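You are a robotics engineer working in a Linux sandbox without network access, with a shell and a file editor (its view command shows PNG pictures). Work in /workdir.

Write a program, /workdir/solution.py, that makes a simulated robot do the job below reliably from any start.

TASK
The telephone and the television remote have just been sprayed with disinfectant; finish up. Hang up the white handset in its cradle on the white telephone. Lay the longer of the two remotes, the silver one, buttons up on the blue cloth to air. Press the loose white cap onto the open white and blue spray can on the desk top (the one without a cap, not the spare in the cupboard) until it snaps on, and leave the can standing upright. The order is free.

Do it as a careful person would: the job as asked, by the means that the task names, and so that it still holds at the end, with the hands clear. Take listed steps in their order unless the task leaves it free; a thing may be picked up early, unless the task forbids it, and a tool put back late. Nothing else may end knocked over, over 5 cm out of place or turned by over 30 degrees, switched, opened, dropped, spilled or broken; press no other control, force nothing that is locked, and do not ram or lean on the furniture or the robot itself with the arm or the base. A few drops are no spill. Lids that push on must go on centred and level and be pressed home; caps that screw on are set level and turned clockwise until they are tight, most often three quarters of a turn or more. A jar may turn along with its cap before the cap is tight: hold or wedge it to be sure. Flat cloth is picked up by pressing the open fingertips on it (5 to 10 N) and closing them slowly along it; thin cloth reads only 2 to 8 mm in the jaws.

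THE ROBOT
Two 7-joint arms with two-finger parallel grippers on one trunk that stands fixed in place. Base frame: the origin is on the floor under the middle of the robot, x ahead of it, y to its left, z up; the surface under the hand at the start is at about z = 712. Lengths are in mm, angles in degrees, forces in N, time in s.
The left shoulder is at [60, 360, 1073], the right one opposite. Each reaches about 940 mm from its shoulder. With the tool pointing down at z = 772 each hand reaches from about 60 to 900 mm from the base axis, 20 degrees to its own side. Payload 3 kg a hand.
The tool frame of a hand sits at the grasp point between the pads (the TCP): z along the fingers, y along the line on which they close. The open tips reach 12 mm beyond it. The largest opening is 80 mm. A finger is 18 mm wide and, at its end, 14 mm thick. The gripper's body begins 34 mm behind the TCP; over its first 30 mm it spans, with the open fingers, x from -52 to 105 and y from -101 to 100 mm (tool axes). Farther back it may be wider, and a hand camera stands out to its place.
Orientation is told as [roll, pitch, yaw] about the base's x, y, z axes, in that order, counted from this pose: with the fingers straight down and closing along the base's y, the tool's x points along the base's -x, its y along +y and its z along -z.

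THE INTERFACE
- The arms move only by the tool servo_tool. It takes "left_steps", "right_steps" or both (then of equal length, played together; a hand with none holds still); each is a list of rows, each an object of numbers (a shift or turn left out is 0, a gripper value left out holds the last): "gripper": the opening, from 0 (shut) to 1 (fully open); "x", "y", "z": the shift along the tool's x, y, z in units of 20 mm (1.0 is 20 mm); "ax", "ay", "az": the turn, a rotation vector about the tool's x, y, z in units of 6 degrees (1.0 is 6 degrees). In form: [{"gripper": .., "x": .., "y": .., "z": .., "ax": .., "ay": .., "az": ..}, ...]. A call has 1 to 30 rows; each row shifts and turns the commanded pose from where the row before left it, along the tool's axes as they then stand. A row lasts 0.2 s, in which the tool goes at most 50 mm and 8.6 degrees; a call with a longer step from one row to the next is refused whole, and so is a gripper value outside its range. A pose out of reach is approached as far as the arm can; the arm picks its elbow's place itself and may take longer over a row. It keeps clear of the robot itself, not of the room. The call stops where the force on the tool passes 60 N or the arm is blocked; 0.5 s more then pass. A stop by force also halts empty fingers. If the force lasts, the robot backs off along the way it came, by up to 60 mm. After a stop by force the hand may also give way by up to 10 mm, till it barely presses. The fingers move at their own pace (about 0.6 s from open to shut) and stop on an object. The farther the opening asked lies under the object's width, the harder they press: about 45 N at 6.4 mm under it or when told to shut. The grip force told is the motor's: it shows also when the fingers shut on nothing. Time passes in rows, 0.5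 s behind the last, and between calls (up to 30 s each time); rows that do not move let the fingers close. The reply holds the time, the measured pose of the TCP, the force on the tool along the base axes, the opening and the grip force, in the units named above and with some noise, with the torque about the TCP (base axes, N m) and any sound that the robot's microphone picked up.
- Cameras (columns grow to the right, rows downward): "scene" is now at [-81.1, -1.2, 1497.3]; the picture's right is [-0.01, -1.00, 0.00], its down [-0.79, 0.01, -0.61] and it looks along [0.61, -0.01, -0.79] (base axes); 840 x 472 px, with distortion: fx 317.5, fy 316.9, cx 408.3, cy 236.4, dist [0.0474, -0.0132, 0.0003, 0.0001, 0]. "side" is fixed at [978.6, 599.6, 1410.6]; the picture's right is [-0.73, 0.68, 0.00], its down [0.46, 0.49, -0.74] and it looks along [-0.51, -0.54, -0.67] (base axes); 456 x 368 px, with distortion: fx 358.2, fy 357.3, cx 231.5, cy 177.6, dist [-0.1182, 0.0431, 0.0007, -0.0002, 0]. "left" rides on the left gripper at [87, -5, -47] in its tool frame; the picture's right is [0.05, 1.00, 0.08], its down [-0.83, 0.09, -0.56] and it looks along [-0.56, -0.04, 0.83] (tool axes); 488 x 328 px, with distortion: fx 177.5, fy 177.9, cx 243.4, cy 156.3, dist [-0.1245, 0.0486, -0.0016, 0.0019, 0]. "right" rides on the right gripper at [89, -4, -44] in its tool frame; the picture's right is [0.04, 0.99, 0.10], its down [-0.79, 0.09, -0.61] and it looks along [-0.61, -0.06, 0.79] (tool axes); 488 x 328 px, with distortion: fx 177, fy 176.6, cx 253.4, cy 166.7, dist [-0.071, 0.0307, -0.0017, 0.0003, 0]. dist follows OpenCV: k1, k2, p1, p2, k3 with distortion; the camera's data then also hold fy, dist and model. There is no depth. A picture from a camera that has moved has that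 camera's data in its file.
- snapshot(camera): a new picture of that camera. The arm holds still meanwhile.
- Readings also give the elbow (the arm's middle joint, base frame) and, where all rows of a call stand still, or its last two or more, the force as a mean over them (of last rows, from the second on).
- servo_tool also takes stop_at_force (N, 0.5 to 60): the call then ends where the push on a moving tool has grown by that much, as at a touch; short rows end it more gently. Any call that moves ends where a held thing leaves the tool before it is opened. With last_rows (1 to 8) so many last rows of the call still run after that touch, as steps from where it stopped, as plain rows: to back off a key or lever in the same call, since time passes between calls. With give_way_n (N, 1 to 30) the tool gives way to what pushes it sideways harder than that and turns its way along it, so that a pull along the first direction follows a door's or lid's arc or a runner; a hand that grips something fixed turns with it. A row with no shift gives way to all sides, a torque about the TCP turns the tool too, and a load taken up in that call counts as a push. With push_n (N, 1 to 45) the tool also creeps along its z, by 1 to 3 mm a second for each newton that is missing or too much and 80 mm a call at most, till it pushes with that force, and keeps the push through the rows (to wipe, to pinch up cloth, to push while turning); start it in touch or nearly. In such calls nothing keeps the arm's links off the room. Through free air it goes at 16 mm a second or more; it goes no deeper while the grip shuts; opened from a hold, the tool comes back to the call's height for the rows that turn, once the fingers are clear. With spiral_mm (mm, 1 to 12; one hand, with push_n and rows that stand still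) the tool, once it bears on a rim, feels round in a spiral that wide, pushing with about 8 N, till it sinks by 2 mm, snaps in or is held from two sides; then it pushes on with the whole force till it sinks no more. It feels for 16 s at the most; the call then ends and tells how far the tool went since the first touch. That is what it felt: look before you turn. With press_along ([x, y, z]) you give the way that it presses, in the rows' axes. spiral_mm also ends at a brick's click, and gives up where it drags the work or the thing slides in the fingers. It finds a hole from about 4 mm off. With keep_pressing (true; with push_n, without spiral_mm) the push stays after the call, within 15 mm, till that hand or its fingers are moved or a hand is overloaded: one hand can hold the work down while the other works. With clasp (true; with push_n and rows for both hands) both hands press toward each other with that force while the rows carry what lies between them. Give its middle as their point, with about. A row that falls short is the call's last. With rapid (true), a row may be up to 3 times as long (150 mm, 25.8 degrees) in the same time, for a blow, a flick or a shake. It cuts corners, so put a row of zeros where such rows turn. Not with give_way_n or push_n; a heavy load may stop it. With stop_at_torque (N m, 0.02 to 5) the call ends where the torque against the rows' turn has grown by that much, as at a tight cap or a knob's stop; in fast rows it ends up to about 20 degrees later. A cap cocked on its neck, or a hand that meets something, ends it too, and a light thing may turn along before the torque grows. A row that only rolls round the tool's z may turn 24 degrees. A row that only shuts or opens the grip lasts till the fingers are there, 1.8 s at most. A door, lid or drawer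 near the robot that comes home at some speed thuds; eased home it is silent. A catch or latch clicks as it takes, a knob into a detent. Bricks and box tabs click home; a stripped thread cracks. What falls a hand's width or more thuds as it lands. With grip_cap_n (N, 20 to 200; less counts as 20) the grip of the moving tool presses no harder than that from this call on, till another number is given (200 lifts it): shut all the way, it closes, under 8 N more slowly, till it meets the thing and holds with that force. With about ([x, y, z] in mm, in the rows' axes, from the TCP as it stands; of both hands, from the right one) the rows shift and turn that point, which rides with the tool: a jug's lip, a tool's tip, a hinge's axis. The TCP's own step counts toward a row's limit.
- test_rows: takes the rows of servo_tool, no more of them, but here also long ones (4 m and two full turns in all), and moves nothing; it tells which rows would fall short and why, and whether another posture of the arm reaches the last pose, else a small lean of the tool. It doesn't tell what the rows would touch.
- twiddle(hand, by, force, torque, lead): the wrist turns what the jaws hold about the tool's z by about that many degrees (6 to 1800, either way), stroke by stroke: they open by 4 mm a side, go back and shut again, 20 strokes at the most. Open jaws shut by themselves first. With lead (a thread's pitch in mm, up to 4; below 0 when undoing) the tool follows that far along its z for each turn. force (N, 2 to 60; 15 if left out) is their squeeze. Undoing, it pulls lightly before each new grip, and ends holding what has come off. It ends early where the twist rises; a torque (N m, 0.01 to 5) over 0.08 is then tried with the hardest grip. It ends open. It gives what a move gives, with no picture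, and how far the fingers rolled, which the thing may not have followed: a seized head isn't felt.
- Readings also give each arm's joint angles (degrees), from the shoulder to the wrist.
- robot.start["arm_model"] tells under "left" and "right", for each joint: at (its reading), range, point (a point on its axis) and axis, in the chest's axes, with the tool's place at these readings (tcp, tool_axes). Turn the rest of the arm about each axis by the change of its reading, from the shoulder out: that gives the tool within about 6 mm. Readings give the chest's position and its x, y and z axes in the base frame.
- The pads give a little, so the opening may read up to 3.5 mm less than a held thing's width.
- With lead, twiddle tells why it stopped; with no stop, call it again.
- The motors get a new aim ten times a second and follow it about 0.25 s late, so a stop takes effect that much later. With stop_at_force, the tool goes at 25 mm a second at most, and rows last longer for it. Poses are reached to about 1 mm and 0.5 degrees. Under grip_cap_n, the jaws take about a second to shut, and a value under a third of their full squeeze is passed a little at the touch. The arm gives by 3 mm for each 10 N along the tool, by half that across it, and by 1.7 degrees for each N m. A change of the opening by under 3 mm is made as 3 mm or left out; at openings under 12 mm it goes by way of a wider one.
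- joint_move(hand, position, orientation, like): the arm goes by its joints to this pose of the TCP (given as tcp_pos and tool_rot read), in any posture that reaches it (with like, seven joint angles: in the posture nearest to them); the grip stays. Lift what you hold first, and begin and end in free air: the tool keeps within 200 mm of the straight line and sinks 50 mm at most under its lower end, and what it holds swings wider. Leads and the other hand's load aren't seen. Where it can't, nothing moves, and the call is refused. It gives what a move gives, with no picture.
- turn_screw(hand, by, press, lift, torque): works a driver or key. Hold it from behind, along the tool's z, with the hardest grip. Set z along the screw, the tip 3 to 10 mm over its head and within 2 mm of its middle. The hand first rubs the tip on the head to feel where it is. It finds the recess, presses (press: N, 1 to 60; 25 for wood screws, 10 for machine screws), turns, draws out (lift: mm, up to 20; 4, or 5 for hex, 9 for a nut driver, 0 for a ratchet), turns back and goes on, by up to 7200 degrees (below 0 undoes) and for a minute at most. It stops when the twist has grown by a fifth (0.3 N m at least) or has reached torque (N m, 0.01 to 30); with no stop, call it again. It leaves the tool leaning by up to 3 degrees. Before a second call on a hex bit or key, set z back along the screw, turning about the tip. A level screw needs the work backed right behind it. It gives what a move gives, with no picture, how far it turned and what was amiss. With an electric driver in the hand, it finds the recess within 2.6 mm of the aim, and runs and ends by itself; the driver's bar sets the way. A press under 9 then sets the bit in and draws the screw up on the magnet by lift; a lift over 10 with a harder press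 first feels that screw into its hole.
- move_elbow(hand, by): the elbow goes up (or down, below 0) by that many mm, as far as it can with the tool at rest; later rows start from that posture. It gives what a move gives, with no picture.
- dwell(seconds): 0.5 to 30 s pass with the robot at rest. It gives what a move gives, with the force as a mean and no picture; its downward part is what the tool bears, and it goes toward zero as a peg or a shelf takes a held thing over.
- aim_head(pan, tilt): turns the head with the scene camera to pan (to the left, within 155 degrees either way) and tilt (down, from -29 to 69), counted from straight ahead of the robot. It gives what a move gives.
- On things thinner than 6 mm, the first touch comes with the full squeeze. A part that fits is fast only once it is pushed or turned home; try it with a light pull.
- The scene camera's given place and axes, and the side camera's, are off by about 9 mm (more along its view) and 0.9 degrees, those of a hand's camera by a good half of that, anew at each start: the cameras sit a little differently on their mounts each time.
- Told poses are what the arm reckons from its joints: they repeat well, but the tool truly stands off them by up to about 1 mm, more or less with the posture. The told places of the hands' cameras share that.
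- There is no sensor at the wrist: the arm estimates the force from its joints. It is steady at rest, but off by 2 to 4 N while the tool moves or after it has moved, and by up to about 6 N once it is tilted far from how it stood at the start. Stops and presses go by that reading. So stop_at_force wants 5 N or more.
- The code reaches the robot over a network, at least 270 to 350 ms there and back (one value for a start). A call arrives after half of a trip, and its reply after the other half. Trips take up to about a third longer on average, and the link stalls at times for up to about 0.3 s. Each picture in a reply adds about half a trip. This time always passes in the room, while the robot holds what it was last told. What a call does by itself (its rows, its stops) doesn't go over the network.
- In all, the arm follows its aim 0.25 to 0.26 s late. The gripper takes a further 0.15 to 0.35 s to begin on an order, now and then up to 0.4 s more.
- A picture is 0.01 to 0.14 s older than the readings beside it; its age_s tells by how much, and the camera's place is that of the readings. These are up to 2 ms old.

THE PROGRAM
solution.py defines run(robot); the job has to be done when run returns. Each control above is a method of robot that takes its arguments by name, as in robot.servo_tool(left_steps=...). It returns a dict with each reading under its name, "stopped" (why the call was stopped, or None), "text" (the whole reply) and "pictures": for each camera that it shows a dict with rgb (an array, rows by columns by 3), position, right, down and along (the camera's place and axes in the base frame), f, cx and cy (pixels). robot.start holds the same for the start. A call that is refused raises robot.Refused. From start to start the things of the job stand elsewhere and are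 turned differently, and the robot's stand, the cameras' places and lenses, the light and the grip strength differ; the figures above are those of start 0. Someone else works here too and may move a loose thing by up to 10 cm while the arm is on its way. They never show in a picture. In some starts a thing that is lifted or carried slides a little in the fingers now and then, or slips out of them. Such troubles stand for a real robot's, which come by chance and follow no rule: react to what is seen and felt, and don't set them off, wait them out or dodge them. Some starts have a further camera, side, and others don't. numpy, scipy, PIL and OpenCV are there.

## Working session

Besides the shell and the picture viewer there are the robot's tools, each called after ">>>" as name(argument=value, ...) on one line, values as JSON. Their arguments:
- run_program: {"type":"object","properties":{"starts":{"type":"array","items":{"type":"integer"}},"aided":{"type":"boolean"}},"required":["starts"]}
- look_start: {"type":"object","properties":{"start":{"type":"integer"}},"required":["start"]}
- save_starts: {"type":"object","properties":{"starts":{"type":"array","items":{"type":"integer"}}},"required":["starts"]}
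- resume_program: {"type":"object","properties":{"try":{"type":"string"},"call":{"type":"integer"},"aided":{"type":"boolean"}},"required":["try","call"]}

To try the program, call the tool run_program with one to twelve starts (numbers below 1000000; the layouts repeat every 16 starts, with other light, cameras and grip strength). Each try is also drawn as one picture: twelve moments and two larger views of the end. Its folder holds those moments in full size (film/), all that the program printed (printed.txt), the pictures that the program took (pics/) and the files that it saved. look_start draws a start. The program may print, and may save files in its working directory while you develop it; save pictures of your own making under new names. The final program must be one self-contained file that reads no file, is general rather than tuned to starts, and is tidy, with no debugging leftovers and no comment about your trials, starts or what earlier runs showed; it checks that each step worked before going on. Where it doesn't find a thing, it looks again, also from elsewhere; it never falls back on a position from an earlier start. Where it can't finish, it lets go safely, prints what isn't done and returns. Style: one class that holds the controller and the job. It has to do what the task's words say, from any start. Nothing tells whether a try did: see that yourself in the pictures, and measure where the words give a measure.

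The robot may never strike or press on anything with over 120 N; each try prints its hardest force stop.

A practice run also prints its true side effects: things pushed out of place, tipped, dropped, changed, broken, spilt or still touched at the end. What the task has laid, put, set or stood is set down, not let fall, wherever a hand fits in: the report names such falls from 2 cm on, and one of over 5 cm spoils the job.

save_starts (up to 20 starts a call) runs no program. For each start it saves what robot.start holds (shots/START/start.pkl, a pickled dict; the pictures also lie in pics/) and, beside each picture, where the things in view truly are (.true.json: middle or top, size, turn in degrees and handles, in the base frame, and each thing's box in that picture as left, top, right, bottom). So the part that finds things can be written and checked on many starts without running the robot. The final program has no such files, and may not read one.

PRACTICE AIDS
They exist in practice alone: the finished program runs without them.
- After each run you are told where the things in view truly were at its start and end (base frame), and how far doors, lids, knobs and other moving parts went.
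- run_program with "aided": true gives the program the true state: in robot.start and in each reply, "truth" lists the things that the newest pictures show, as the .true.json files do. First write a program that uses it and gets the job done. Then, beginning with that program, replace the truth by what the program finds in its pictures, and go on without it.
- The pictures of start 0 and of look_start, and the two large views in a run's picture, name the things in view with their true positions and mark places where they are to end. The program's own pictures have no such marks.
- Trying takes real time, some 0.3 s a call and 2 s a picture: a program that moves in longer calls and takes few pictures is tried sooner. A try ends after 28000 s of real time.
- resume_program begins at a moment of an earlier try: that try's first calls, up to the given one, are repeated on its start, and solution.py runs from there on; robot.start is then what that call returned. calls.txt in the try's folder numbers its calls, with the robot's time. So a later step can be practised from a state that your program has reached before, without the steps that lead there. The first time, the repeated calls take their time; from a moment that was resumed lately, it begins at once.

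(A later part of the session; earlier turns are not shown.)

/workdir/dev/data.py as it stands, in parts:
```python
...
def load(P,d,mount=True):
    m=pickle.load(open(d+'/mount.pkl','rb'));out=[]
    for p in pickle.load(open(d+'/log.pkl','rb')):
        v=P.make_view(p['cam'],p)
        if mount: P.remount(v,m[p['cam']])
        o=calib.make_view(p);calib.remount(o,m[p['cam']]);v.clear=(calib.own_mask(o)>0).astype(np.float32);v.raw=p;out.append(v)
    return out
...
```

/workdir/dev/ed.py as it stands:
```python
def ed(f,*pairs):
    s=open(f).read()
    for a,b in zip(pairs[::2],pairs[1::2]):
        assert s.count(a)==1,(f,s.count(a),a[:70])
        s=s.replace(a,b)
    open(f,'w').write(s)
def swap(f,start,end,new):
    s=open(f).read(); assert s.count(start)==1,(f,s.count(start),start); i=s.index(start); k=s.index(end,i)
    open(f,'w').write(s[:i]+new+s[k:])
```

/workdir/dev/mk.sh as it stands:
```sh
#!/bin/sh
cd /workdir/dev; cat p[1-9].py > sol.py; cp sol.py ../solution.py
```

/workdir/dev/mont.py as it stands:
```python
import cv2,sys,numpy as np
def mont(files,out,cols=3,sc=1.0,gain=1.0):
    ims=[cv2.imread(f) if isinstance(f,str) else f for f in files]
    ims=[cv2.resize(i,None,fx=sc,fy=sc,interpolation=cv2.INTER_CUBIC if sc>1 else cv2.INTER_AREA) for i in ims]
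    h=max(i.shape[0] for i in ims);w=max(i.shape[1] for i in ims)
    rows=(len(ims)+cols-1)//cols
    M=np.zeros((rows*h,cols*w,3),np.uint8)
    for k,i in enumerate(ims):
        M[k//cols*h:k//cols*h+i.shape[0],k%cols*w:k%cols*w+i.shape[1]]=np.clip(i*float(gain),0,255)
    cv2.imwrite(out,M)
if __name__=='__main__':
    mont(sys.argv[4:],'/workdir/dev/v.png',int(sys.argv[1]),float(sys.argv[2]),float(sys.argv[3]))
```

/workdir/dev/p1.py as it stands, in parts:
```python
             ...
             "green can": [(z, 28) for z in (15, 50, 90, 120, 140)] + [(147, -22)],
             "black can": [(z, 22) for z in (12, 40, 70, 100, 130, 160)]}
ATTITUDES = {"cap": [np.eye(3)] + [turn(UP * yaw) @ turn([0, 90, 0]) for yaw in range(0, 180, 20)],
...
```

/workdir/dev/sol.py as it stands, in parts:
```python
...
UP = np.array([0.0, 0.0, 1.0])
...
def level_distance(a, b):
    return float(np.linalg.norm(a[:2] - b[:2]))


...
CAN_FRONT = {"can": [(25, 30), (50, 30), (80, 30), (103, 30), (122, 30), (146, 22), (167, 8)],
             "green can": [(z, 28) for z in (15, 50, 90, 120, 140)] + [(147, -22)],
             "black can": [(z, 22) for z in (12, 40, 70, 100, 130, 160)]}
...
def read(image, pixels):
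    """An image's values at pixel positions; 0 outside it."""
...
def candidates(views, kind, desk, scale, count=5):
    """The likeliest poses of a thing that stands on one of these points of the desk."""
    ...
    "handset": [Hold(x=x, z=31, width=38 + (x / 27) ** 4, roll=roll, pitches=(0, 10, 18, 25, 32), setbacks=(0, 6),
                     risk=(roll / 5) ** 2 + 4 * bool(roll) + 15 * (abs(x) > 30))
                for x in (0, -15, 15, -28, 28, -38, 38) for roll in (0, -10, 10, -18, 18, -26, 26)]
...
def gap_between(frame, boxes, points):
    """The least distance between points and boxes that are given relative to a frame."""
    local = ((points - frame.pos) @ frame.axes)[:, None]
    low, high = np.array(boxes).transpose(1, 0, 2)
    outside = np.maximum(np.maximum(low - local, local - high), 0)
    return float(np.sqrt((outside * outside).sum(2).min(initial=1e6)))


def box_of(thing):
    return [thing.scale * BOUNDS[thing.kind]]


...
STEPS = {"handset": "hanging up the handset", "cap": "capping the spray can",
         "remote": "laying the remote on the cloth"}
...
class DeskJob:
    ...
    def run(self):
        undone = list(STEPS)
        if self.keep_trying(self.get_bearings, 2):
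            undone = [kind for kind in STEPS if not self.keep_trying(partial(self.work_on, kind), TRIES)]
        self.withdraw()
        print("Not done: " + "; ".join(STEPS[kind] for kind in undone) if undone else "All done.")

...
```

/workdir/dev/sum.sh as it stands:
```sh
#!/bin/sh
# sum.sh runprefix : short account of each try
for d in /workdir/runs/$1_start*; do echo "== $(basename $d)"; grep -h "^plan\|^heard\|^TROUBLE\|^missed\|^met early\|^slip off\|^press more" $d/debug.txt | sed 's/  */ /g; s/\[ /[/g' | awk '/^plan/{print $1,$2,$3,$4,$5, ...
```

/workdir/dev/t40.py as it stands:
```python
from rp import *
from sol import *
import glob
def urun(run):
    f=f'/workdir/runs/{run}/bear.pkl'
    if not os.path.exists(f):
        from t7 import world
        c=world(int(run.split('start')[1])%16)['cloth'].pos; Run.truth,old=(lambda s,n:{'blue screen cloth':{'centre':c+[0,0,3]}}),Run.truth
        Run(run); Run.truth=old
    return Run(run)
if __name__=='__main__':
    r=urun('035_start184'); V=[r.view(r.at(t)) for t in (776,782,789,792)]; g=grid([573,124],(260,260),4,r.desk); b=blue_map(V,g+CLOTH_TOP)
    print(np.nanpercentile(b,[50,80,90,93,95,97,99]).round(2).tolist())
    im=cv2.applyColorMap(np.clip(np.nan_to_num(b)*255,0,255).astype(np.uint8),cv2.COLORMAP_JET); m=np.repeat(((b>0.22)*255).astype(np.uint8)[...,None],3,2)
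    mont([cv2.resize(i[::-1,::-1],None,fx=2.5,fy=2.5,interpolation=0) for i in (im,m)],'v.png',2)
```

```bash
cd /workdir/dev && cat > t55.py <<'EOF'
from t40 import *
import warnings; warnings.simplefilter('ignore')
S=pickle.load(open('/tmp/surveys.pkl','rb')); kind='black can'
for rad in (22,8,0):
  R=[]; CAN_FRONT[kind]=[(z, rad) for z in (12, 40, 70, 100, 130, 160)]
  for run,V,g,scale,W in S:
    if kind not in W: continue
    g=g[g[:,0,0]>min(t.pos[0] for k,t in W.items() if k!=kind)+40]
    C=candidates(V,kind,g,scale,3); c=min(C,key=lambda c:level_distance(c.pos,W[kind].pos),default=None)
    R.append([*(c.pos-W[kind].pos)[:2],c.likeness,len(C)] if c else [99,99,0,0])
  R=np.array(R); print(rad,np.percentile(np.linalg.norm(R[:,:2],axis=1),[50,80,90,100]).round().tolist(),np.median(R,0).round(2).tolist(),np.sort(R[:,2])[:5].round(2).tolist())
for run,V,g,scale,W in S[:20]:
    if kind in W: print(run[9:],{k:round(gap_between(W[k],box_of(W[k]),W[kind].pos[None]+UP*10)) for k in STEPS if k in W},end='; ')
EOF
python t55.py
```

```text
22 [15.0, 21.0, 23.0, 27.0] [10.0, -10.0, 0.16, 3.0] [0.09, 0.09, 0.1, 0.1, 0.1]
8 [7.0, 10.0, 12.0, 14.0] [7.0, -1.0, 0.17, 3.0] [0.09, 0.1, 0.1, 0.11, 0.11]
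0 [9.0, 12.0, 13.0, 47.0] [7.0, 5.0, 0.17, 3.0] [0.1, 0.1, 0.1, 0.1, 0.1]
2 {'handset': 862, 'cap': 462, 'remote': 233}; 3 {'handset': 337, 'cap': 428, 'remote': 233}; 4 {'handset': 456, 'cap': 468, 'remote': 113}; 5 {'handset': 417, 'cap': 407, 'remote': 199}; 6 {'handset': 572, 'cap': 460, 'remote': 235}; 12 {'handset': 470, 'cap': 452, 'remote': 222}; 14 {'handset': 406, 'cap': 471, 'remote': 85}; 7 {'handset': 458, 'remote': 265}; 8 {'handset': 331, 'cap': 480, 'remote': 262}; 9 {'handset': 434, 'cap': 459, 'remote': 231}; 11 {'handset': 470, 'cap': 429, 'remote': 143}; 15 {'handset': 310, 'cap': 414, 'remote': 221}; 100 {'handset': 456, 'cap': 468, 'remote': 113}; 107 {'handset': 470, 'cap': 429, 'remote': 143}; 110 {'handset': 406, 'cap': 471, 'remote': 85}; 128 {'handset': 433, 'remote': 181}; 129 {'handset': 405, 'cap': 424, 'remote': 185}; 130 {'handset': 862, 'cap': 462, 'remote': 233}; 132 {'handset': 456, 'cap': 468, 'remote': 113}; 
```

```bash
cd /workdir/dev && python - <<'EOF'
from ed import *
ed('p1.py','"black can": [(z, 22) for z','"black can": [(z, 8) for z')
EOF
cd .. && sh dev/mk.sh
```

```text
(no output)
```

>>> run_program(starts=[232,248,264,280,243,244,245,246])

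```text
start 232: the program ran to its end; ended at 648 s after 304 calls; force stops 0; side effects: none; picture: runs/043_start232/film.png
truly, at the start (base frame, mm): telephone handset middle [840.0, -147.0, 826.0], turned 166.0 degrees; telephone cradle top [897.0, 290.0, 838.0], turned -91.0 degrees; television remote middle [548.0, -255.0, 814.0], turned -159.0 degrees; blue screen cloth middle [573.0, 124.0, 806.0], its own corners [[659.0, 208.0, 806.0], [494.0, 210.0, 805.0], [492.0, 46.0, 805.0], [655.0, 44.0, 805.0]], 100% lying open; disinfectant spray can middle [725.0, -180.0, 892.0], turned -172.0 degrees; disinfectant spray button middle [725.0, -180.0, 993.0], slid to -0.0 (shut 0.0, open 3.0); green fogger cap middle [651.0, -47.0, 944.0], turned -114.0 degrees; television remote channel down button middle [500.0, -260.0, 828.0], slid to -0.0 (shut 0.0, open 2.0); television remote number three button middle [523.0, -248.0, 828.0], slid to -0.0 (shut 0.0, open 2.0); television remote channel up button middle [481.0, -267.0, 828.0], slid to -0.0 (shut 0.0, open 2.0); television remote number six button middle [542.0, -241.0, 828.0], slid to -0.0 (shut 0.0, open 2.0); television remote mute button middle [456.0, -275.0, 828.0], slid to -0.0 (shut 0.0, open 2.0); television remote volume down button middle [508.0, -282.0, 828.0], slid to -0.0 (shut 0.0, open 2.0); television remote number five button middle [548.0, -255.0, 828.0], slid to -0.0 (shut 0.0, open 2.0); television remote volume up button middle [489.0, -289.0, 828.0], slid to -0.0 (shut 0.0, open 2.0); television remote number nine button middle [562.0, -233.0, 828.0], slid to -0.0 (shut 0.0, open 2.0)
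truly, at the end (base frame, mm): telephone handset middle [896.0, 290.0, 862.0], turned -91.0 degrees; telephone cradle top [897.0, 290.0, 838.0], turned -91.0 degrees; television remote middle [570.0, 122.0, 820.0], turned 165.0 degrees; blue screen cloth middle [573.0, 124.0, 805.0], its own corners [[659.0, 207.0, 806.0], [494.0, 209.0, 805.0], [492.0, 46.0, 805.0], [655.0, 44.0, 805.0]], 100% lying open; disinfectant spray can middle [725.0, -180.0, 892.0], turned -172.0 degrees; black cleaner cap middle [623.0, -534.0, 980.0], turned 174.0 degrees; black screen cleaner can middle [623.0, -534.0, 884.0], turned 174.0 degrees; keyboard tick key middle [363.0, -709.0, 730.0], slid to -0.0 (shut 0.0, open 4.0); keyboard esc key middle [390.0, -710.0, 732.0], slid to -0.0 (shut 0.0, open 4.0); keyboard tab key middle [343.0, -712.0, 729.0], slid to -0.0 (shut 0.0, open 4.0); keyboard caps key middle [322.0, -714.0, 727.0], slid to -0.0 (shut 0.0, open 4.0); keyboard one key middle [362.0, -729.0, 730.0], slid to -0.0 (shut 0.0, open 4.0); keyboard shift key middle [301.0, -718.0, 726.0], slid to -0.0 (shut 0.0, open 4.0); keyboard control key middle [282.0, -706.0, 724.0], slid to -0.0 (shut 0.0, open 4.0); keyboard q key middle [341.0, -738.0, 729.0], slid to -0.0 (shut 0.0, open 4.0); keyboard a key middle [320.0, -742.0, 727.0], slid to -0.0 (shut 0.0, open 4.0)
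truly, parts that move: disinfectant spray button slides from 0 (shut) to 3 (open) mm: -0 at the start, -0 to -0 on the way, -0 at the end; television remote channel down button slides from 0 (shut) to 2 (open) mm: -0 at the start, -0 to -0 on the way, -0 at the end; television remote number three button slides from 0 (shut) to 2 (open) mm: -0 at the start, -0 to -0 on the way, -0 at the end; television remote channel up button slides from 0 (shut) to 2 (open) mm: -0 at the start, -0 to -0 on the way, -0 at the end; television remote number six button slides from 0 (shut) to 2 (open) mm: -0 at the start, -0 to -0 on the way, -0 at the end; television remote mute button slides from 0 (shut) to 2 (open) mm: -0 at the start, -0 to -0 on the way, -0 at the end; television remote volume down button slides from 0 (shut) to 2 (open) mm: -0 at the start, -0 to -0 on the way, -0 at the end; television remote number five button slides from 0 (shut) to 2 (open) mm: -0 at the start, -0 to -0 on the way, -0 at the end
All done.

start 248: the program ran to its end; ended at 566 s after 273 calls; force stops 0; side effects: none; picture: runs/043_start248/film.png
truly, at the start (base frame, mm): telephone handset middle [840.0, -147.0, 826.0], turned 166.0 degrees; telephone cradle top [898.0, 290.0, 838.0], turned -91.0 degrees; television remote middle [548.0, -255.0, 814.0], turned -159.0 degrees; blue screen cloth middle [573.0, 124.0, 806.0], its own corners [[659.0, 207.0, 806.0], [494.0, 209.0, 805.0], [492.0, 45.0, 805.0], [655.0, 43.0, 805.0]], 100% lying open; disinfectant spray can middle [725.0, -180.0, 892.0], turned -172.0 degrees; disinfectant spray button middle [725.0, -180.0, 993.0], slid to -0.0 (shut 0.0, open 3.0); black cleaner cap middle [623.0, -535.0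, 980.0], turned 174.0 degrees; green fogger cap middle [651.0, -47.0, 944.0], turned -114.0 degrees; television remote number one button middle [534.0, -276.0, 828.0], slid to -0.0 (shut 0.0, open 2.0); television remote number four button middle [553.0, -269.0, 828.0], slid to -0.0 (shut 0.0, open 2.0); television remote volume down button middle [508.0, -282.0, 828.0], slid to -0.0 (shut 0.0, open 2.0); television remote number two button middle [528.0, -262.0, 828.0], slid to -0.0 (shut 0.0, open 2.0); television remote number seven button middle [572.0, -262.0, 828.0], slid to -0.0 (shut 0.0, open 2.0); television remote number five button middle [548.0, -255.0, 828.0], slid to -0.0 (shut 0.0, open 2.0); television remote volume up button middle [489.0, -289.0, 828.0], slid to -0.0 (shut 0.0, open 2.0); television remote number eight button middle [567.0, -248.0, 828.0], slid to -0.0 (shut 0.0, open 2.0)
truly, at the end (base frame, mm): telephone handset middle [898.0, 290.0, 862.0], turned -91.0 degrees; telephone cradle top [898.0, 290.0, 838.0], turned -91.0 degrees; television remote middle [577.0, 123.0, 820.0], turned -165.0 degrees; blue screen cloth middle [573.0, 124.0, 805.0], its own corners [[660.0, 207.0, 804.0], [494.0, 209.0, 805.0], [492.0, 46.0, 805.0], [655.0, 44.0, 805.0]], 100% lying open; disinfectant spray can middle [724.0, -180.0, 892.0], turned -172.0 degrees; black cleaner cap middle [623.0, -535.0, 980.0], turned 174.0 degrees; black screen cleaner can middle [623.0, -535.0, 884.0], turned 174.0 degrees; keyboard tick key middle [363.0, -709.0, 730.0], slid to -0.0 (shut 0.0, open 4.0); keyboard tab key middle [342.0, -713.0, 729.0], slid to -0.0 (shut 0.0, open 4.0); keyboard esc key middle [390.0, -710.0, 732.0], slid to -0.0 (shut 0.0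, open 4.0); keyboard caps key middle [322.0, -714.0, 727.0], slid to -0.0 (shut 0.0, open 4.0); keyboard one key middle [362.0, -729.0, 730.0], slid to -0.0 (shut 0.0, open 4.0); keyboard shift key middle [301.0, -718.0, 726.0], slid to -0.0 (shut 0.0, open 4.0); keyboard control key middle [281.0, -706.0, 724.0], slid to -0.0 (shut 0.0, open 4.0); keyboard q key middle [341.0, -738.0, 729.0], slid to -0.0 (shut 0.0, open 4.0); keyboard a key middle [320.0, -742.0, 727.0], slid to -0.0 (shut 0.0, open 4.0)
truly, parts that move: disinfectant spray button slides from 0 (shut) to 3 (open) mm: -0 at the start, -0 to -0 on the way, -0 at the end; television remote number one button slides from 0 (shut) to 2 (open) mm: -0 at the start, -0 to -0 on the way, -0 at the end; television remote number four button slides from 0 (shut) to 2 (open) mm: -0 at the start, -0 to -0 on the way, -0 at the end; television remote volume down button slides from 0 (shut) to 2 (open) mm: -0 at the start, -0 to -0 on the way, -0 at the end; television remote number two button slides from 0 (shut) to 2 (open) mm: -0 at the start, -0 to -0 on the way, -0 at the end; television remote number seven button slides from 0 (shut) to 2 (open) mm: -0 at the start, -0 to -0 on the way, -0 at the end; television remote number five button slides from 0 (shut) to 2 (open) mm: -0 at the start, -0 to -0 on the way, -0 at the end; television remote volume up button slides from 0 (shut) to 2 (open) mm: -0 at the start, -0 to -0 on the way, -0 at the end
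All done.

start 264: the program ran to its end; ended at 767 s after 350 calls; force stops 0; side effects: none; picture: runs/043_start264/film.png
truly, at the start (base frame, mm): telephone handset middle [840.0, -147.0, 826.0], turned 166.0 degrees; telephone cradle top [898.0, 290.0, 838.0], turned -91.0 degrees; television remote middle [548.0, -255.0, 814.0], turned -159.0 degrees; blue screen cloth middle [573.0, 124.0, 806.0], its own corners [[659.0, 207.0, 806.0], [494.0, 209.0, 805.0], [492.0, 45.0, 805.0], [655.0, 43.0, 805.0]], 100% lying open; disinfectant spray can middle [725.0, -180.0, 892.0], turned -172.0 degrees; disinfectant spray button middle [725.0, -180.0, 993.0], slid to -0.0 (shut 0.0, open 3.0); green fogger cap middle [651.0, -47.0, 944.0], turned -114.0 degrees; black cleaner cap middle [623.0, -535.0, 980.0], turned 174.0 degrees; television remote volume down button middle [508.0, -282.0, 828.0], slid to -0.0 (shut 0.0, open 2.0); television remote channel down button middle [500.0, -260.0, 828.0], slid to -0.0 (shut 0.0, open 2.0); television remote volume up button middle [489.0, -289.0, 828.0], slid to -0.0 (shut 0.0, open 2.0); television remote channel up button middle [481.0, -267.0, 828.0], slid to -0.0 (shut 0.0, open 2.0); television remote power button middle [465.0, -299.0, 828.0], slid to -0.0 (shut 0.0, open 2.0); television remote mute button middle [456.0, -275.0, 828.0], slid to -0.0 (shut 0.0, open 2.0); stereo remote back button middle [538.0, -147.0, 824.0], slid to -0.0 (shut 0.0, open 2.0); stereo remote play button middle [517.0, -148.0, 824.0], slid to -0.0 (shut 0.0, open 2.0)
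truly, at the end (base frame, mm): telephone handset middle [895.0, 290.0, 862.0], turned -91.0 degrees; telephone cradle top [898.0, 290.0, 838.0], turned -91.0 degrees; television remote middle [570.0, 125.0, 820.0], turned 165.0 degrees; blue screen cloth middle [573.0, 124.0, 805.0], its own corners [[659.0, 206.0, 806.0], [494.0, 209.0, 805.0], [492.0, 46.0, 805.0], [655.0, 44.0, 805.0]], 100% lying open; disinfectant spray can middle [725.0, -179.0, 892.0], turned -172.0 degrees; black cleaner cap middle [623.0, -535.0, 980.0], turned 174.0 degrees; black screen cleaner can middle [623.0, -535.0, 884.0], turned 174.0 degrees; keyboard tick key middle [363.0, -709.0, 730.0], slid to -0.0 (shut 0.0, open 4.0); keyboard tab key middle [342.0, -713.0, 729.0], slid to -0.0 (shut 0.0, open 4.0); keyboard esc key middle [390.0, -710.0, 732.0], slid to -0.0 (shut 0.0, open 4.0); keyboard caps key middle [322.0, -714.0, 727.0], slid to -0.0 (shut 0.0, open 4.0); keyboard one key middle [362.0, -729.0, 730.0], slid to -0.0 (shut 0.0, open 4.0); keyboard control key middle [281.0, -706.0, 724.0], slid to -0.0 (shut 0.0, open 4.0); keyboard shift key middle [301.0, -718.0, 726.0], slid to -0.0 (shut 0.0, open 4.0); keyboard q key middle [341.0, -738.0, 729.0], slid to -0.0 (shut 0.0, open 4.0); keyboard a key middle [320.0, -742.0, 727.0], slid to -0.0 (shut 0.0, open 4.0)
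truly, parts that move: disinfectant spray button slides from 0 (shut) to 3 (open) mm: -0 at the start, -0 to -0 on the way, -0 at the end; television remote volume down button slides from 0 (shut) to 2 (open) mm: -0 at the start, -0 to -0 on the way, -0 at the end; television remote channel down button slides from 0 (shut) to 2 (open) mm: -0 at the start, -0 to -0 on the way, -0 at the end; television remote volume up button slides from 0 (shut) to 2 (open) mm: -0 at the start, -0 to -0 on the way, -0 at the end; television remote channel up button slides from 0 (shut) to 2 (open) mm: -0 at the start, -0 to -0 on the way, -0 at the end; television remote power button slides from 0 (shut) to 2 (open) mm: -0 at the start, -0 to -0 on the way, -0 at the end; television remote mute button slides from 0 (shut) to 2 (open) mm: -0 at the start, -0 to -0 on the way, -0 at the end; stereo remote back button slides from 0 (shut) to 2 (open) mm: -0 at the start, -0 to -0 on the way, -0 at the end
All done.

start 280: the program ran to its end; ended at 754 s after 340 calls; force stops 0; side effects: none; picture: runs/043_start280/film.png
truly, at the start (base frame, mm): telephone handset middle [840.0, -147.0, 826.0], turned 166.0 degrees; telephone cradle top [898.0, 290.0, 838.0], turned -91.0 degrees; television remote middle [548.0, -255.0, 814.0], turned -159.0 degrees; blue screen cloth middle [573.0, 124.0, 806.0], its own corners [[659.0, 207.0, 806.0], [494.0, 209.0, 805.0], [492.0, 45.0, 805.0], [655.0, 43.0, 805.0]], 100% lying open; disinfectant spray can middle [725.0, -180.0, 892.0], turned -172.0 degrees; disinfectant spray button middle [725.0, -180.0, 993.0], slid to -0.0 (shut 0.0, open 3.0); green fogger cap middle [651.0, -47.0, 944.0], turned -114.0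 degrees; television remote number five button middle [548.0, -255.0, 828.0], slid to -0.0 (shut 0.0, open 2.0); television remote number eight button middle [567.0, -248.0, 828.0], slid to -0.0 (shut 0.0, open 2.0); television remote number four button middle [553.0, -269.0, 828.0], slid to -0.0 (shut 0.0, open 2.0); television remote number six button middle [542.0, -241.0, 828.0], slid to -0.0 (shut 0.0, open 2.0); television remote number seven button middle [572.0, -262.0, 828.0], slid to -0.0 (shut 0.0, open 2.0); television remote number nine button middle [561.0, -234.0, 828.0], slid to -0.0 (shut 0.0, open 2.0); television remote number three button middle [523.0, -248.0, 828.0], slid to -0.0 (shut 0.0, open 2.0); television remote number zero button middle [586.0, -240.0, 828.0], slid to -0.0 (shut 0.0, open 2.0); black cleaner cap middle [623.0, -535.0, 980.0], turned 174.0 degrees
truly, at the end (base frame, mm): telephone handset middle [895.0, 290.0, 862.0], turned -91.0 degrees; telephone cradle top [898.0, 290.0, 838.0], turned -91.0 degrees; television remote middle [572.0, 123.0, 820.0], turned 150.0 degrees; blue screen cloth middle [573.0, 124.0, 805.0], its own corners [[659.0, 207.0, 806.0], [494.0, 209.0, 805.0], [492.0, 46.0, 805.0], [655.0, 43.0, 805.0]], 100% lying open; disinfectant spray can middle [725.0, -180.0, 892.0], turned -172.0 degrees; black cleaner cap middle [623.0, -535.0, 980.0], turned 174.0 degrees; black screen cleaner can middle [623.0, -535.0, 884.0], turned 174.0 degrees; keyboard tick key middle [363.0, -709.0, 730.0], slid to -0.0 (shut 0.0, open 4.0); keyboard tab key middle [342.0, -713.0, 729.0], slid to -0.0 (shut 0.0, open 4.0); keyboard esc key middle [390.0, -710.0, 732.0], slid to -0.0 (shut 0.0, open 4.0); keyboard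 caps key middle [322.0, -714.0, 727.0], slid to -0.0 (shut 0.0, open 4.0); keyboard one key middle [362.0, -729.0, 730.0], slid to -0.0 (shut 0.0, open 4.0); keyboard shift key middle [301.0, -718.0, 726.0], slid to -0.0 (shut 0.0, open 4.0); keyboard control key middle [281.0, -706.0, 724.0], slid to -0.0 (shut 0.0, open 4.0); keyboard q key middle [341.0, -738.0, 729.0], slid to -0.0 (shut 0.0, open 4.0); keyboard a key middle [320.0, -742.0, 727.0], slid to -0.0 (shut 0.0, open 4.0)
truly, parts that move: disinfectant spray button slides from 0 (shut) to 3 (open) mm: -0 at the start, -0 to -0 on the way, -0 at the end; television remote number five button slides from 0 (shut) to 2 (open) mm: -0 at the start, -0 to -0 on the way, -0 at the end; television remote number eight button slides from 0 (shut) to 2 (open) mm: -0 at the start, -0 to -0 on the way, -0 at the end; television remote number four button slides from 0 (shut) to 2 (open) mm: -0 at the start, -0 to -0 on the way, -0 at the end; television remote number six button slides from 0 (shut) to 2 (open) mm: -0 at the start, -0 to -0 on the way, -0 at the end; television remote number seven button slides from 0 (shut) to 2 (open) mm: -0 at the start, -0 to -0 on the way, -0 at the end; television remote number nine button slides from 0 (shut) to 2 (open) mm: -0 at the start, -0 to -0 on the way, -0 at the end; television remote number three button slides from 0 (shut) to 2 (open) mm: -0 at the start, -0 to -0 on the way, -0 at the end
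All done.

start 243: the program ran to its end; ended at 550 s after 245 calls; force stops 0; side effects: none; picture: runs/043_start243/film.png
truly, at the start (base frame, mm): telephone handset middle [801.0, -166.0, 738.0], turned -108.0 degrees; telephone cradle top [668.0, 325.0, 745.0], turned -89.0 degrees; television remote middle [371.0, -177.0, 724.0], turned -162.0 degrees; blue screen cloth middle [384.0, 165.0, 716.0], its own corners [[458.0, 243.0, 716.0], [310.0, 239.0, 716.0], [314.0, 93.0, 716.0], [460.0, 96.0, 715.0]], 100% lying open; disinfectant spray can middle [582.0, -136.0, 794.0], turned -20.0 degrees; disinfectant spray button middle [582.0, -136.0, 884.0], slid to -0.0 (shut 0.0, open 2.0); black cleaner cap middle [450.0, -421.0, 872.0], turned 176.0 degrees; telephone redial key middle [620.0, 260.0, 747.0], slid to -0.0 (shut 0.0, open 2.0); telephone star key middle [647.0, 265.0, 747.0], slid to -0.0 (shut 0.0, open 2.0); black screen cleaner can middle [450.0, -421.0, 786.0], turned 176.0 degrees; telephone number seven key middle [667.0, 265.0, 747.0], slid to -0.0 (shut 0.0, open 2.0); telephone number zero key middle [648.0, 245.0, 747.0], slid to -0.0 (shut 0.0, open 2.0); television remote last channel button middle [425.0, -159.0, 736.0], slid to -0.0 (shut 0.0, open 1.0); card case lid middle [452.0, -313.0, 722.0], turned to -0.0 degrees (shut 0.0, open 115.0); telephone number four key middle [686.0, 266.0, 747.0], slid to -0.0 (shut 0.0, open 2.0); telephone flash key middle [621.0, 229.0, 747.0], slid to -0.0 (shut 0.0, open 2.0)
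truly, at the end (base frame, mm): telephone handset middle [664.0, 326.0, 767.0], turned -90.0 degrees; telephone cradle top [668.0, 325.0, 745.0], turned -89.0 degrees; television remote middle [382.0, 165.0, 729.0], turned -135.0 degrees; blue screen cloth middle [384.0, 165.0, 716.0], its own corners [[458.0, 243.0, 716.0], [310.0, 239.0, 716.0], [314.0, 93.0, 715.0], [460.0, 97.0, 715.0]], 100% lying open; disinfectant spray can middle [582.0, -136.0, 794.0], turned -20.0 degrees; black cleaner cap middle [450.0, -421.0, 872.0], turned 176.0 degrees; stereo power button middle [477.0, 694.0, 799.0], slid to -0.0 (shut 0.0, open 2.0); stereo source button middle [508.0, 695.0, 799.0], slid to -0.0 (shut 0.0, open 2.0); stereo tuning knob middle [491.0, 749.0, 809.0], turned to 0.0 degrees (shut 0.0, open 270.0); black screen cleaner can middle [450.0, -421.0, 786.0], turned 176.0 degrees; second binder clip lever middle [492.0, -632.0, 735.0], turned to -0.0 degrees (shut 0.0, open 38.0)
truly, parts that move: disinfectant spray button slides from 0 (shut) to 2 (open) mm: -0 at the start, -0 to -0 on the way, -0 at the end; telephone redial key slides from 0 (shut) to 2 (open) mm: -0 at the start, -0 to -0 on the way, -0 at the end; telephone star key slides from 0 (shut) to 2 (open) mm: -0 at the start, -0 to -0 on the way, -0 at the end; telephone number seven key slides from 0 (shut) to 2 (open) mm: -0 at the start, -0 to -0 on the way, -0 at the end; telephone number zero key slides from 0 (shut) to 2 (open) mm: -0 at the start, -0 to -0 on the way, -0 at the end; television remote last channel button slides from 0 (shut) to 1 (open) mm: -0 at the start, -0 to -0 on the way, -0 at the end; card case lid turns from 0 (shut) to 115 (open) degrees: -0 at the start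, -0 to -0 on the way, -0 at the end; telephone number four key slides from 0 (shut) to 2 (open) mm: -0 at the start, -0 to -0 on the way, -0 at the end
All done.

start 244: the program ran to its end; ended at 755 s after 365 calls; force stops 0; side effects: none; picture: runs/043_start244/film.png
truly, at the start (base frame, mm): telephone handset middle [877.0, -158.0, 815.0], turned -151.0 degrees; telephone cradle top [798.0, 206.0, 828.0], turned -85.0 degrees; television remote middle [479.0, -511.0, 804.0], turned 87.0 degrees; blue screen cloth middle [500.0, 15.0, 796.0], its own corners [[576.0, 104.0, 796.0], [416.0, 90.0, 795.0], [429.0, -69.0, 795.0], [588.0, -55.0, 795.0]], 100% lying open; disinfectant spray can middle [667.0, -313.0, 880.0], turned -82.0 degrees; disinfectant spray button middle [667.0, -313.0, 978.0], slid to -0.0 (shut 0.0, open 3.0); black cleaner cap middle [612.0, -616.0, 965.0], turned 180.0 degrees; television remote mute button middle [496.0, -422.0, 817.0], slid to -0.0 (shut 0.0, open 1.0); television remote power button middle [471.0, -420.0, 817.0], slid to -0.0 (shut 0.0, open 1.0); television remote channel up button middle [493.0, -447.0, 817.0], slid to -0.0 (shut 0.0, open 1.0); television remote volume up button middle [470.0, -445.0, 817.0], slid to -0.0 (shut 0.0, open 1.0); television remote channel down button middle [492.0, -466.0, 817.0], slid to -0.0 (shut 0.0, open 1.0); television remote volume down button middle [469.0, -465.0, 817.0], slid to -0.0 (shut 0.0, open 1.0); television remote number three button middle [494.0, -491.0, 817.0], slid to -0.0 (shut 0.0, open 1.0); television remote number two button middle [480.0, -491.0, 817.0], slid to -0.0 (shut 0.0, open 1.0); television remote number one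 button middle [465.0, -490.0, 817.0], slid to -0.0 (shut 0.0, open 1.0)
truly, at the end (base frame, mm): telephone handset middle [796.0, 207.0, 851.0], turned -85.0 degrees; telephone cradle top [798.0, 206.0, 828.0], turned -85.0 degrees; television remote middle [503.0, 12.0, 809.0], turned 154.0 degrees; blue screen cloth middle [500.0, 15.0, 796.0], its own corners [[576.0, 106.0, 796.0], [415.0, 91.0, 795.0], [429.0, -70.0, 795.0], [588.0, -55.0, 795.0]], 100% lying open; disinfectant spray can middle [667.0, -312.0, 880.0], turned -82.0 degrees; black cleaner cap middle [612.0, -616.0, 965.0], turned 180.0 degrees; stereo power button middle [565.0, 594.0, 886.0], slid to -0.0 (shut 0.0, open 2.0); stereo tuning knob middle [577.0, 655.0, 897.0], turned to 0.0 degrees (shut 0.0, open 270.0); stereo source button middle [599.0, 597.0, 886.0], slid to -0.0 (shut 0.0, open 2.0); black screen cleaner can middle [612.0, -616.0, 872.0], turned 180.0 degrees
truly, parts that move: disinfectant spray button slides from 0 (shut) to 3 (open) mm: -0 at the start, -0 to -0 on the way, -0 at the end; television remote mute button slides from 0 (shut) to 1 (open) mm: -0 at the start, -0 to -0 on the way, -0 at the end; television remote power button slides from 0 (shut) to 1 (open) mm: -0 at the start, -0 to -0 on the way, -0 at the end; television remote channel up button slides from 0 (shut) to 1 (open) mm: -0 at the start, -0 to -0 on the way, -0 at the end; television remote volume up button slides from 0 (shut) to 1 (open) mm: -0 at the start, -0 to -0 on the way, -0 at the end; television remote channel down button slides from 0 (shut) to 1 (open) mm: -0 at the start, -0 to -0 on the way, -0 at the end; television remote volume down button slides from 0 (shut) to 1 (open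) mm: -0 at the start, -0 to -0 on the way, -0 at the end; television remote number three button slides from 0 (shut) to 1 (open) mm: -0 at the start, -0 to -0 on the way, -0 at the end
Trouble: the remote slipped out of the fingers
Trouble: the remote slipped out of the fingers
All done.

start 245: the program ran to its end; ended at 481 s after 219 calls; force stops 0; side effects: none; picture: runs/043_start245/film.png
truly, at the start (base frame, mm): telephone handset middle [493.0, 81.0, 720.0], turned 10.0 degrees; telephone cradle top [618.0, 307.0, 731.0], turned -85.0 degrees; television remote middle [348.0, -213.0, 710.0], turned -178.0 degrees; blue screen cloth middle [351.0, 135.0, 703.0], its own corners [[419.0, 215.0, 703.0], [275.0, 203.0, 702.0], [288.0, 60.0, 702.0], [430.0, 73.0, 702.0]], 100% lying open; disinfectant spray can middle [660.0, -11.0, 778.0], turned -111.0 degrees; disinfectant spray button middle [660.0, -11.0, 866.0], slid to -0.0 (shut 0.0, open 2.0); telephone star key middle [601.0, 248.0, 732.0], slid to -0.0 (shut 0.0, open 2.0); telephone redial key middle [575.0, 242.0, 732.0], slid to -0.0 (shut 0.0, open 2.0); telephone number seven key middle [620.0, 249.0, 732.0], slid to -0.0 (shut 0.0, open 2.0); telephone number four key middle [639.0, 251.0, 732.0], slid to -0.0 (shut 0.0, open 2.0); telephone number zero key middle [603.0, 229.0, 732.0], slid to -0.0 (shut 0.0, open 2.0); hook switch middle [683.0, 312.0, 732.0], slid to -0.0 (shut 0.0, open 5.0); telephone number eight key middle [621.0, 230.0, 732.0], slid to -0.0 (shut 0.0, open 2.0); telephone number one key middle [657.0, 253.0, 732.0], slid to -0.0 (shut 0.0, open 2.0); telephone flash key middle [578.0, 212.0, 732.0], slid to -0.0 (shut 0.0, open 2.0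); telephone middle [619.0, 264.0, 719.0], turned -85.0 degrees
truly, at the end (base frame, mm): telephone handset middle [618.0, 307.0, 752.0], turned -85.0 degrees; telephone cradle top [618.0, 307.0, 731.0], turned -85.0 degrees; television remote middle [350.0, 134.0, 715.0], turned 140.0 degrees; blue screen cloth middle [351.0, 136.0, 702.0], its own corners [[416.0, 219.0, 703.0], [274.0, 202.0, 702.0], [288.0, 61.0, 702.0], [430.0, 74.0, 702.0]], 100% lying open; disinfectant spray can middle [659.0, -11.0, 778.0], turned -111.0 degrees; black cleaner cap middle [451.0, -431.0, 854.0], turned 180.0 degrees; stereo power button middle [409.0, 655.0, 783.0], slid to -0.0 (shut 0.0, open 2.0); stereo tuning knob middle [420.0, 709.0, 793.0], turned to 0.0 degrees (shut 0.0, open 270.0); stereo source button middle [439.0, 657.0, 783.0], slid to -0.0 (shut 0.0, open 2.0); stereo disc lid middle [532.0, 676.0, 784.0], turned to -0.0 degrees (shut 0.0, open 100.0); music disc middle [531.0, 684.0, 775.0], turned -145.0 degrees; black screen cleaner can middle [451.0, -431.0, 771.0], turned 180.0 degrees
truly, parts that move: disinfectant spray button slides from 0 (shut) to 2 (open) mm: -0 at the start, -0 to -0 on the way, -0 at the end; telephone star key slides from 0 (shut) to 2 (open) mm: -0 at the start, -0 to -0 on the way, -0 at the end; telephone redial key slides from 0 (shut) to 2 (open) mm: -0 at the start, -0 to -0 on the way, -0 at the end; telephone number seven key slides from 0 (shut) to 2 (open) mm: -0 at the start, -0 to -0 on the way, -0 at the end; telephone number four key slides from 0 (shut) to 2 (open) mm: -0 at the start, -0 to -0 on the way, -0 at the end; telephone number zero key slides from 0 (shut) to 2 (open) mm: -0 at the start, -0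 to -0 on the way, -0 at the end; hook switch slides from 0 (shut) to 5 (open) mm: -0 at the start, -0 to -0 on the way, -0 at the end; telephone number eight key slides from 0 (shut) to 2 (open) mm: -0 at the start, -0 to -0 on the way, -0 at the end
All done.

start 246: the program ran to its end; ended at 483 s after 232 calls; force stops 0; side effects: none; picture: runs/043_start246/film.png
truly, at the start (base frame, mm): telephone handset middle [815.0, 66.0, 804.0], turned -119.0 degrees; telephone cradle top [906.0, 279.0, 817.0], turned -92.0 degrees; television remote middle [562.0, -265.0, 793.0], turned -170.0 degrees; blue screen cloth middle [588.0, 122.0, 785.0], its own corners [[672.0, 203.0, 783.0], [513.0, 207.0, 784.0], [509.0, 47.0, 784.0], [668.0, 43.0, 784.0]], 99% lying open; disinfectant spray can middle [898.0, -63.0, 869.0], turned 120.0 degrees; black cleaner cap middle [629.0, -518.0, 954.0], turned 173.0 degrees; coiled handset cord middle [691.0, 213.0, 794.0]; television remote number seven button middle [584.0, -276.0, 806.0], slid to -0.0 (shut 0.0, open 1.0); television remote number zero button middle [601.0, -258.0, 806.0], slid to -0.0 (shut 0.0, open 1.0); television remote number four button middle [565.0, -279.0, 806.0], slid to -0.0 (shut 0.0, open 1.0); television remote last channel button middle [624.0, -254.0, 806.0], slid to -0.0 (shut 0.0, open 1.0); television remote number eight button middle [582.0, -262.0, 806.0], slid to -0.0 (shut 0.0, open 1.0); green fogger cap middle [653.0, -51.0, 919.0], turned -178.0 degrees; television remote number five button middle [562.0, -265.0, 806.0], slid to -0.0 (shut 0.0, open 1.0); television remote number one button middle [545.0, -283.0, 806.0], slid to -0.0 (shut 0.0,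 open 1.0); television remote number nine button middle [579.0, -248.0, 806.0], slid to -0.0 (shut 0.0, open 1.0)
truly, at the end (base frame, mm): telephone handset middle [904.0, 280.0, 840.0], turned -92.0 degrees; telephone cradle top [906.0, 279.0, 817.0], turned -92.0 degrees; television remote middle [587.0, 121.0, 798.0], turned -168.0 degrees; blue screen cloth middle [588.0, 122.0, 784.0], its own corners [[671.0, 196.0, 786.0], [513.0, 206.0, 784.0], [509.0, 48.0, 785.0], [667.0, 44.0, 784.0]], 98% lying open; disinfectant spray can middle [899.0, -62.0, 869.0], turned 120.0 degrees; black cleaner cap middle [629.0, -518.0, 954.0], turned 173.0 degrees; black screen cleaner can middle [629.0, -518.0, 861.0], turned 173.0 degrees
truly, parts that move: television remote number seven button slides from 0 (shut) to 1 (open) mm: -0 at the start, -0 to -0 on the way, -0 at the end; television remote number zero button slides from 0 (shut) to 1 (open) mm: -0 at the start, -0 to -0 on the way, -0 at the end; television remote number four button slides from 0 (shut) to 1 (open) mm: -0 at the start, -0 to -0 on the way, -0 at the end; television remote last channel button slides from 0 (shut) to 1 (open) mm: -0 at the start, -0 to -0 on the way, -0 at the end; television remote number eight button slides from 0 (shut) to 1 (open) mm: -0 at the start, -0 to -0 on the way, -0 at the end; television remote number five button slides from 0 (shut) to 1 (open) mm: -0 at the start, -0 to -0 on the way, -0 at the end; television remote number one button slides from 0 (shut) to 1 (open) mm: -0 at the start, -0 to -0 on the way, -0 at the end; television remote number nine button slides from 0 (shut) to 1 (open) mm: -0 at the start, -0 to -0 on the way, -0 at the end
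All done.
```

```bash
cd /workdir/dev && sh sum.sh 043; cat > ends.py <<'EOF'
# ends.py run-prefixes... : last head picture of each try, cropped to the work area
import sys,glob,cv2,numpy as np
from mont import mont
ims=[]
for p in sys.argv[1:]:
    for d in sorted(glob.glob(f'/workdir/runs/{p}_start*')):
        f=max(glob.glob(d+'/pics/*_scene.png'),key=lambda f:int(f.split('/')[-1].split('_')[0])); i=cv2.imread(f)[90:330,300:660].astype(np.float32)
        i=np.clip(i*235/np.percentile(i,99.5),0,255).astype(np.uint8).copy(); cv2.putText(i,d.split('/')[-1],(5,15),0,0.5,(0,255,255),1); ims.append(i)
mont(ims,'v.png',4,1.1)
EOF
python ends.py 043
```

```text
== 043_start232
plan handset - right slid cost 194 None;plan handset - right slid cost 200 None;plan handset - right slid cost 223 None;missed right 127.1 [3. 3.3 0. ] [-0.1 0.4 0.4] [846. -225. 1075.];missed right 160.7 [-0.2 3.9 5.5] [-0. -0.2 0.2] [842. -158. 903.];plan handset - left slid cost 130 None;missed left 244.3 [-2.3 -3.3 3.1] [0. 0.1 0.1] [742. 115. 907.];plan handset - left set cost 11 phone;heard 371.7 click;plan cap - right set cost 11 can;heard 484.6 snap;plan remote - right set cost 1 cloth;missed right 607.1 [0.2 0.1 4. ] [0. 0. 0.] [571. 121. 870.];

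405.7 handset [-0.3 -1. 0.5] 0.0  |521.7 cap [ 0. 0.4 -0.5] 0.0  |640.3 remote [-3.4 -1.4 1.5] 0.0  True|
== 043_start243
plan handset - right handed cost 175 None;plan handset - left set cost 57 phone;heard 275.6 click;plan cap - left set cost 11 can;heard 390.2 snap;plan remote - left set cost 0 cloth;

311.1 handset [-2.5 1.5 0.2] 0.0  |423.7 cap [0.4 0.4 0.2] 0.0  |543.4 remote [-0.4 2.8 0.7] 0.0  True|
== 043_start244
plan handset - right slid cost 65 None;plan handset - right slid cost 68 None;plan handset - left set cost 3 phone;heard 273.1 click;plan cap - right set cost 11 can;heard 380.0 snap;plan remote - right set cost 0 cloth;TROUBLE 454.9 the remote slipped out of the fingers;plan remote - right set cost 7 cloth;TROUBLE 564.2 the remote slipped out of the fingers;plan remote - right set cost 8 cloth;

309.7 handset [1. 0.3 0.9] 0.0  |410.6 cap [0.4 0.1 0.1] 0.0  |748.2 remote [ 0.5 -1.6 1.5] 0.0  True|
== 043_start245
plan handset - left set cost 15 phone;heard 192.0 click;heard 193.6 click;plan cap - left set cost 20 can;heard 309.6 snap;plan remote - left set cost 0 cloth;missed left 374.8 [4.5 0.1 1.5] [-0.1 -0. 0.5] [348. -213. 947.];

228.3 handset [1.4 0.6 1.1] 0.0  |348.1 cap [ 0.2 -0.1 -0.4] 0.0  |474.0 remote [-2.3 -3. 1.3] 0.0  True|
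== 043_start246
plan handset - left set cost 14 phone;heard 195.5 click;plan cap - right set cost 26 can;heard 323.6 snap;missed right 330.4 [-4.3 0.1 5.3] [0. -0.8 0. ] [896. -63. 1004.];plan remote - right set cost 1 cloth;

229.1 handset [-0.7 -0.2 0.7] 0.0  |358.3 cap [ 0.3 0.2 -0.4] 0.0  |474.9 remote [-3.2 -0.9 1.9] 0.0  True|
== 043_start248
plan handset - right slid cost 196 None;plan handset - right slid cost 196 None;plan handset - right slid cost 215 None;plan handset - right slid cost 228 None;missed right 161.9 [-1.3 -1.1 6.6] [0. 0. 0.] [813. -99. 900.];plan handset - left set cost 68 phone;plan handset - left set cost 70 phone;plan handset - left set cost 70 phone;plan handset - left set cost 73 phone;plan handset - left set cost 73 phone;plan handset - left slid cost 74 None;plan handset - left slid cost 74 None;plan handset - left set cost 76 phone;plan handset - left set cost 76 phone;plan handset - left set cost 79 phone;plan handset - left slid cost 79 None;plan handset - left slid cost 80 None;plan handset - left slid cost 81 None;plan handset - left slid cost 86 None;plan handset - left set cost 88 phone;plan handset - left set cost 90 phone;plan handset - left set cost 90 phone;plan handset - left set cost 91

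336.6 handset [ 1.4 -0.3 0.5] 0.0  |445.1 cap [ 0.4 0.5 -0.1] 0.0  |558.3 remote [4.5 1.4 0.1] 0.0  True|
== 043_start264
plan handset - right slid cost 193 None;plan handset - right slid cost 198 None;plan handset - right slid cost 222 None;missed right 161.3 [-0.7 2.7 5. ] [0.1 -0.2 0.1] [842. -158. 904.];plan handset - left set cost 109 phone;plan handset - left slid cost 129 None;missed left 250.9 [-2.3 2.3 3.1] [0. 0. 0.] [735. 69. 883.];plan handset - left set cost 46 phone;plan handset - left set cost 46 phone;plan handset - left set cost 46 phone;plan handset - left slid cost 47 None;plan handset - left set cost 7 phone;heard 476.2 click;plan cap - right set cost 11 can;heard 596.4 snap;missed right 603.5 [0.1 -1.5 4.3] [0.2 0.7 -0. ] [726. -179. 1029.];plan remote - right set cost 1 cloth;

511.7 handset [-1.2 -0.1 0.4] 0.0  |637.2 cap [ 0.1 0.1 -0.4] 0.0  |758.7 remote [-4.5 1.7 0.7] 0.0  True|
== 043_start280
plan handset - right slid cost 193 None;plan handset - right slid cost 198 None;plan handset - right slid cost 223 None;missed right 158.9 [-1.3 3.7 5.5] [0. 0. 0.] [843. -159. 904.];plan handset - left set cost 107 phone;plan handset - left slid cost 127 None;plan handset - left set cost 45 phone;plan handset - left set cost 45 phone;plan handset - left set cost 45 phone;plan handset - left set cost 46 phone;plan handset - left slid cost 46 None;plan handset - left set cost 10 phone;heard 470.4 click;plan cap - right set cost 11 can;heard 591.5 snap;plan remote - right set cost 1 cloth;

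506.0 handset [-0.6 0.1 0.2] 0.0  |625.7 cap [-0.1 0.2 0.1] 0.0  |745.5 remote [-2.5 0.1 1. ] 0.0  True|
```

View /workdir/dev/v.png

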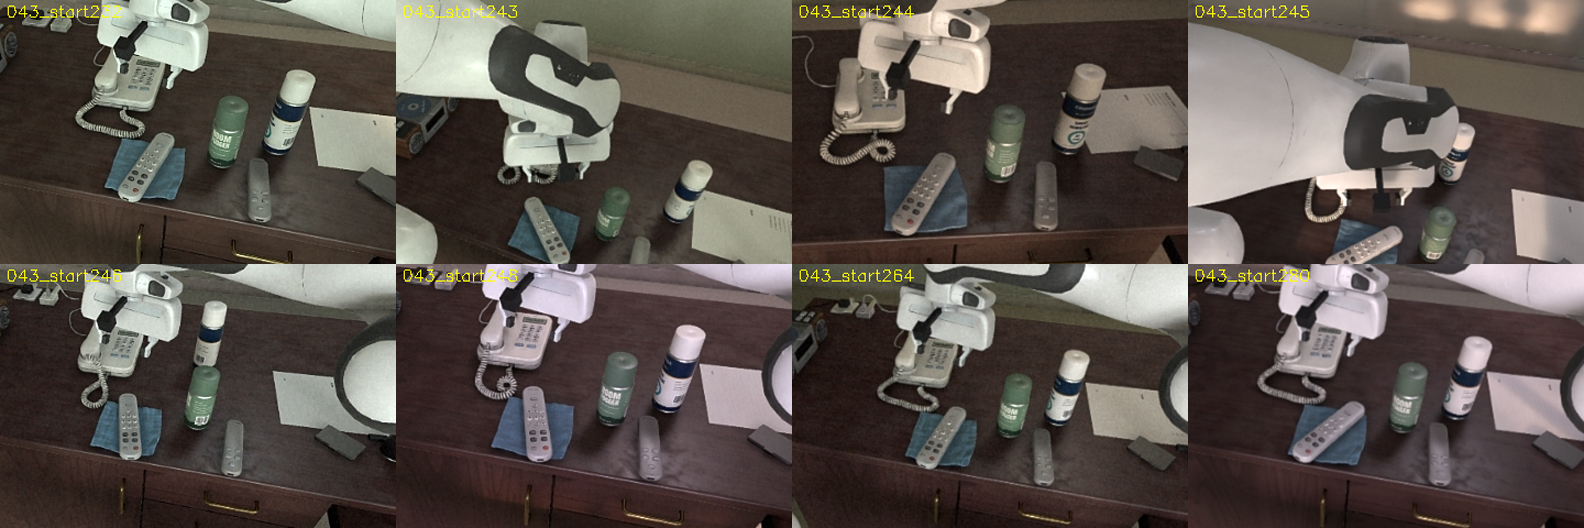

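```bash
cd /workdir && sed -n 203p runs/041_start232/calls.txt && python - <<'EOF'
s=open('dev/sol.py').read()
s=s.replace('+ 15 * (abs(x) > 30))','- 25 * (x < -30))')
s=s.replace('undone = [kind for kind in STEPS if','undone = [kind for kind in ["handset"] if')
open('solution.py','w').write(s)
EOF
```

```text
203 481.4 s snapshot
```

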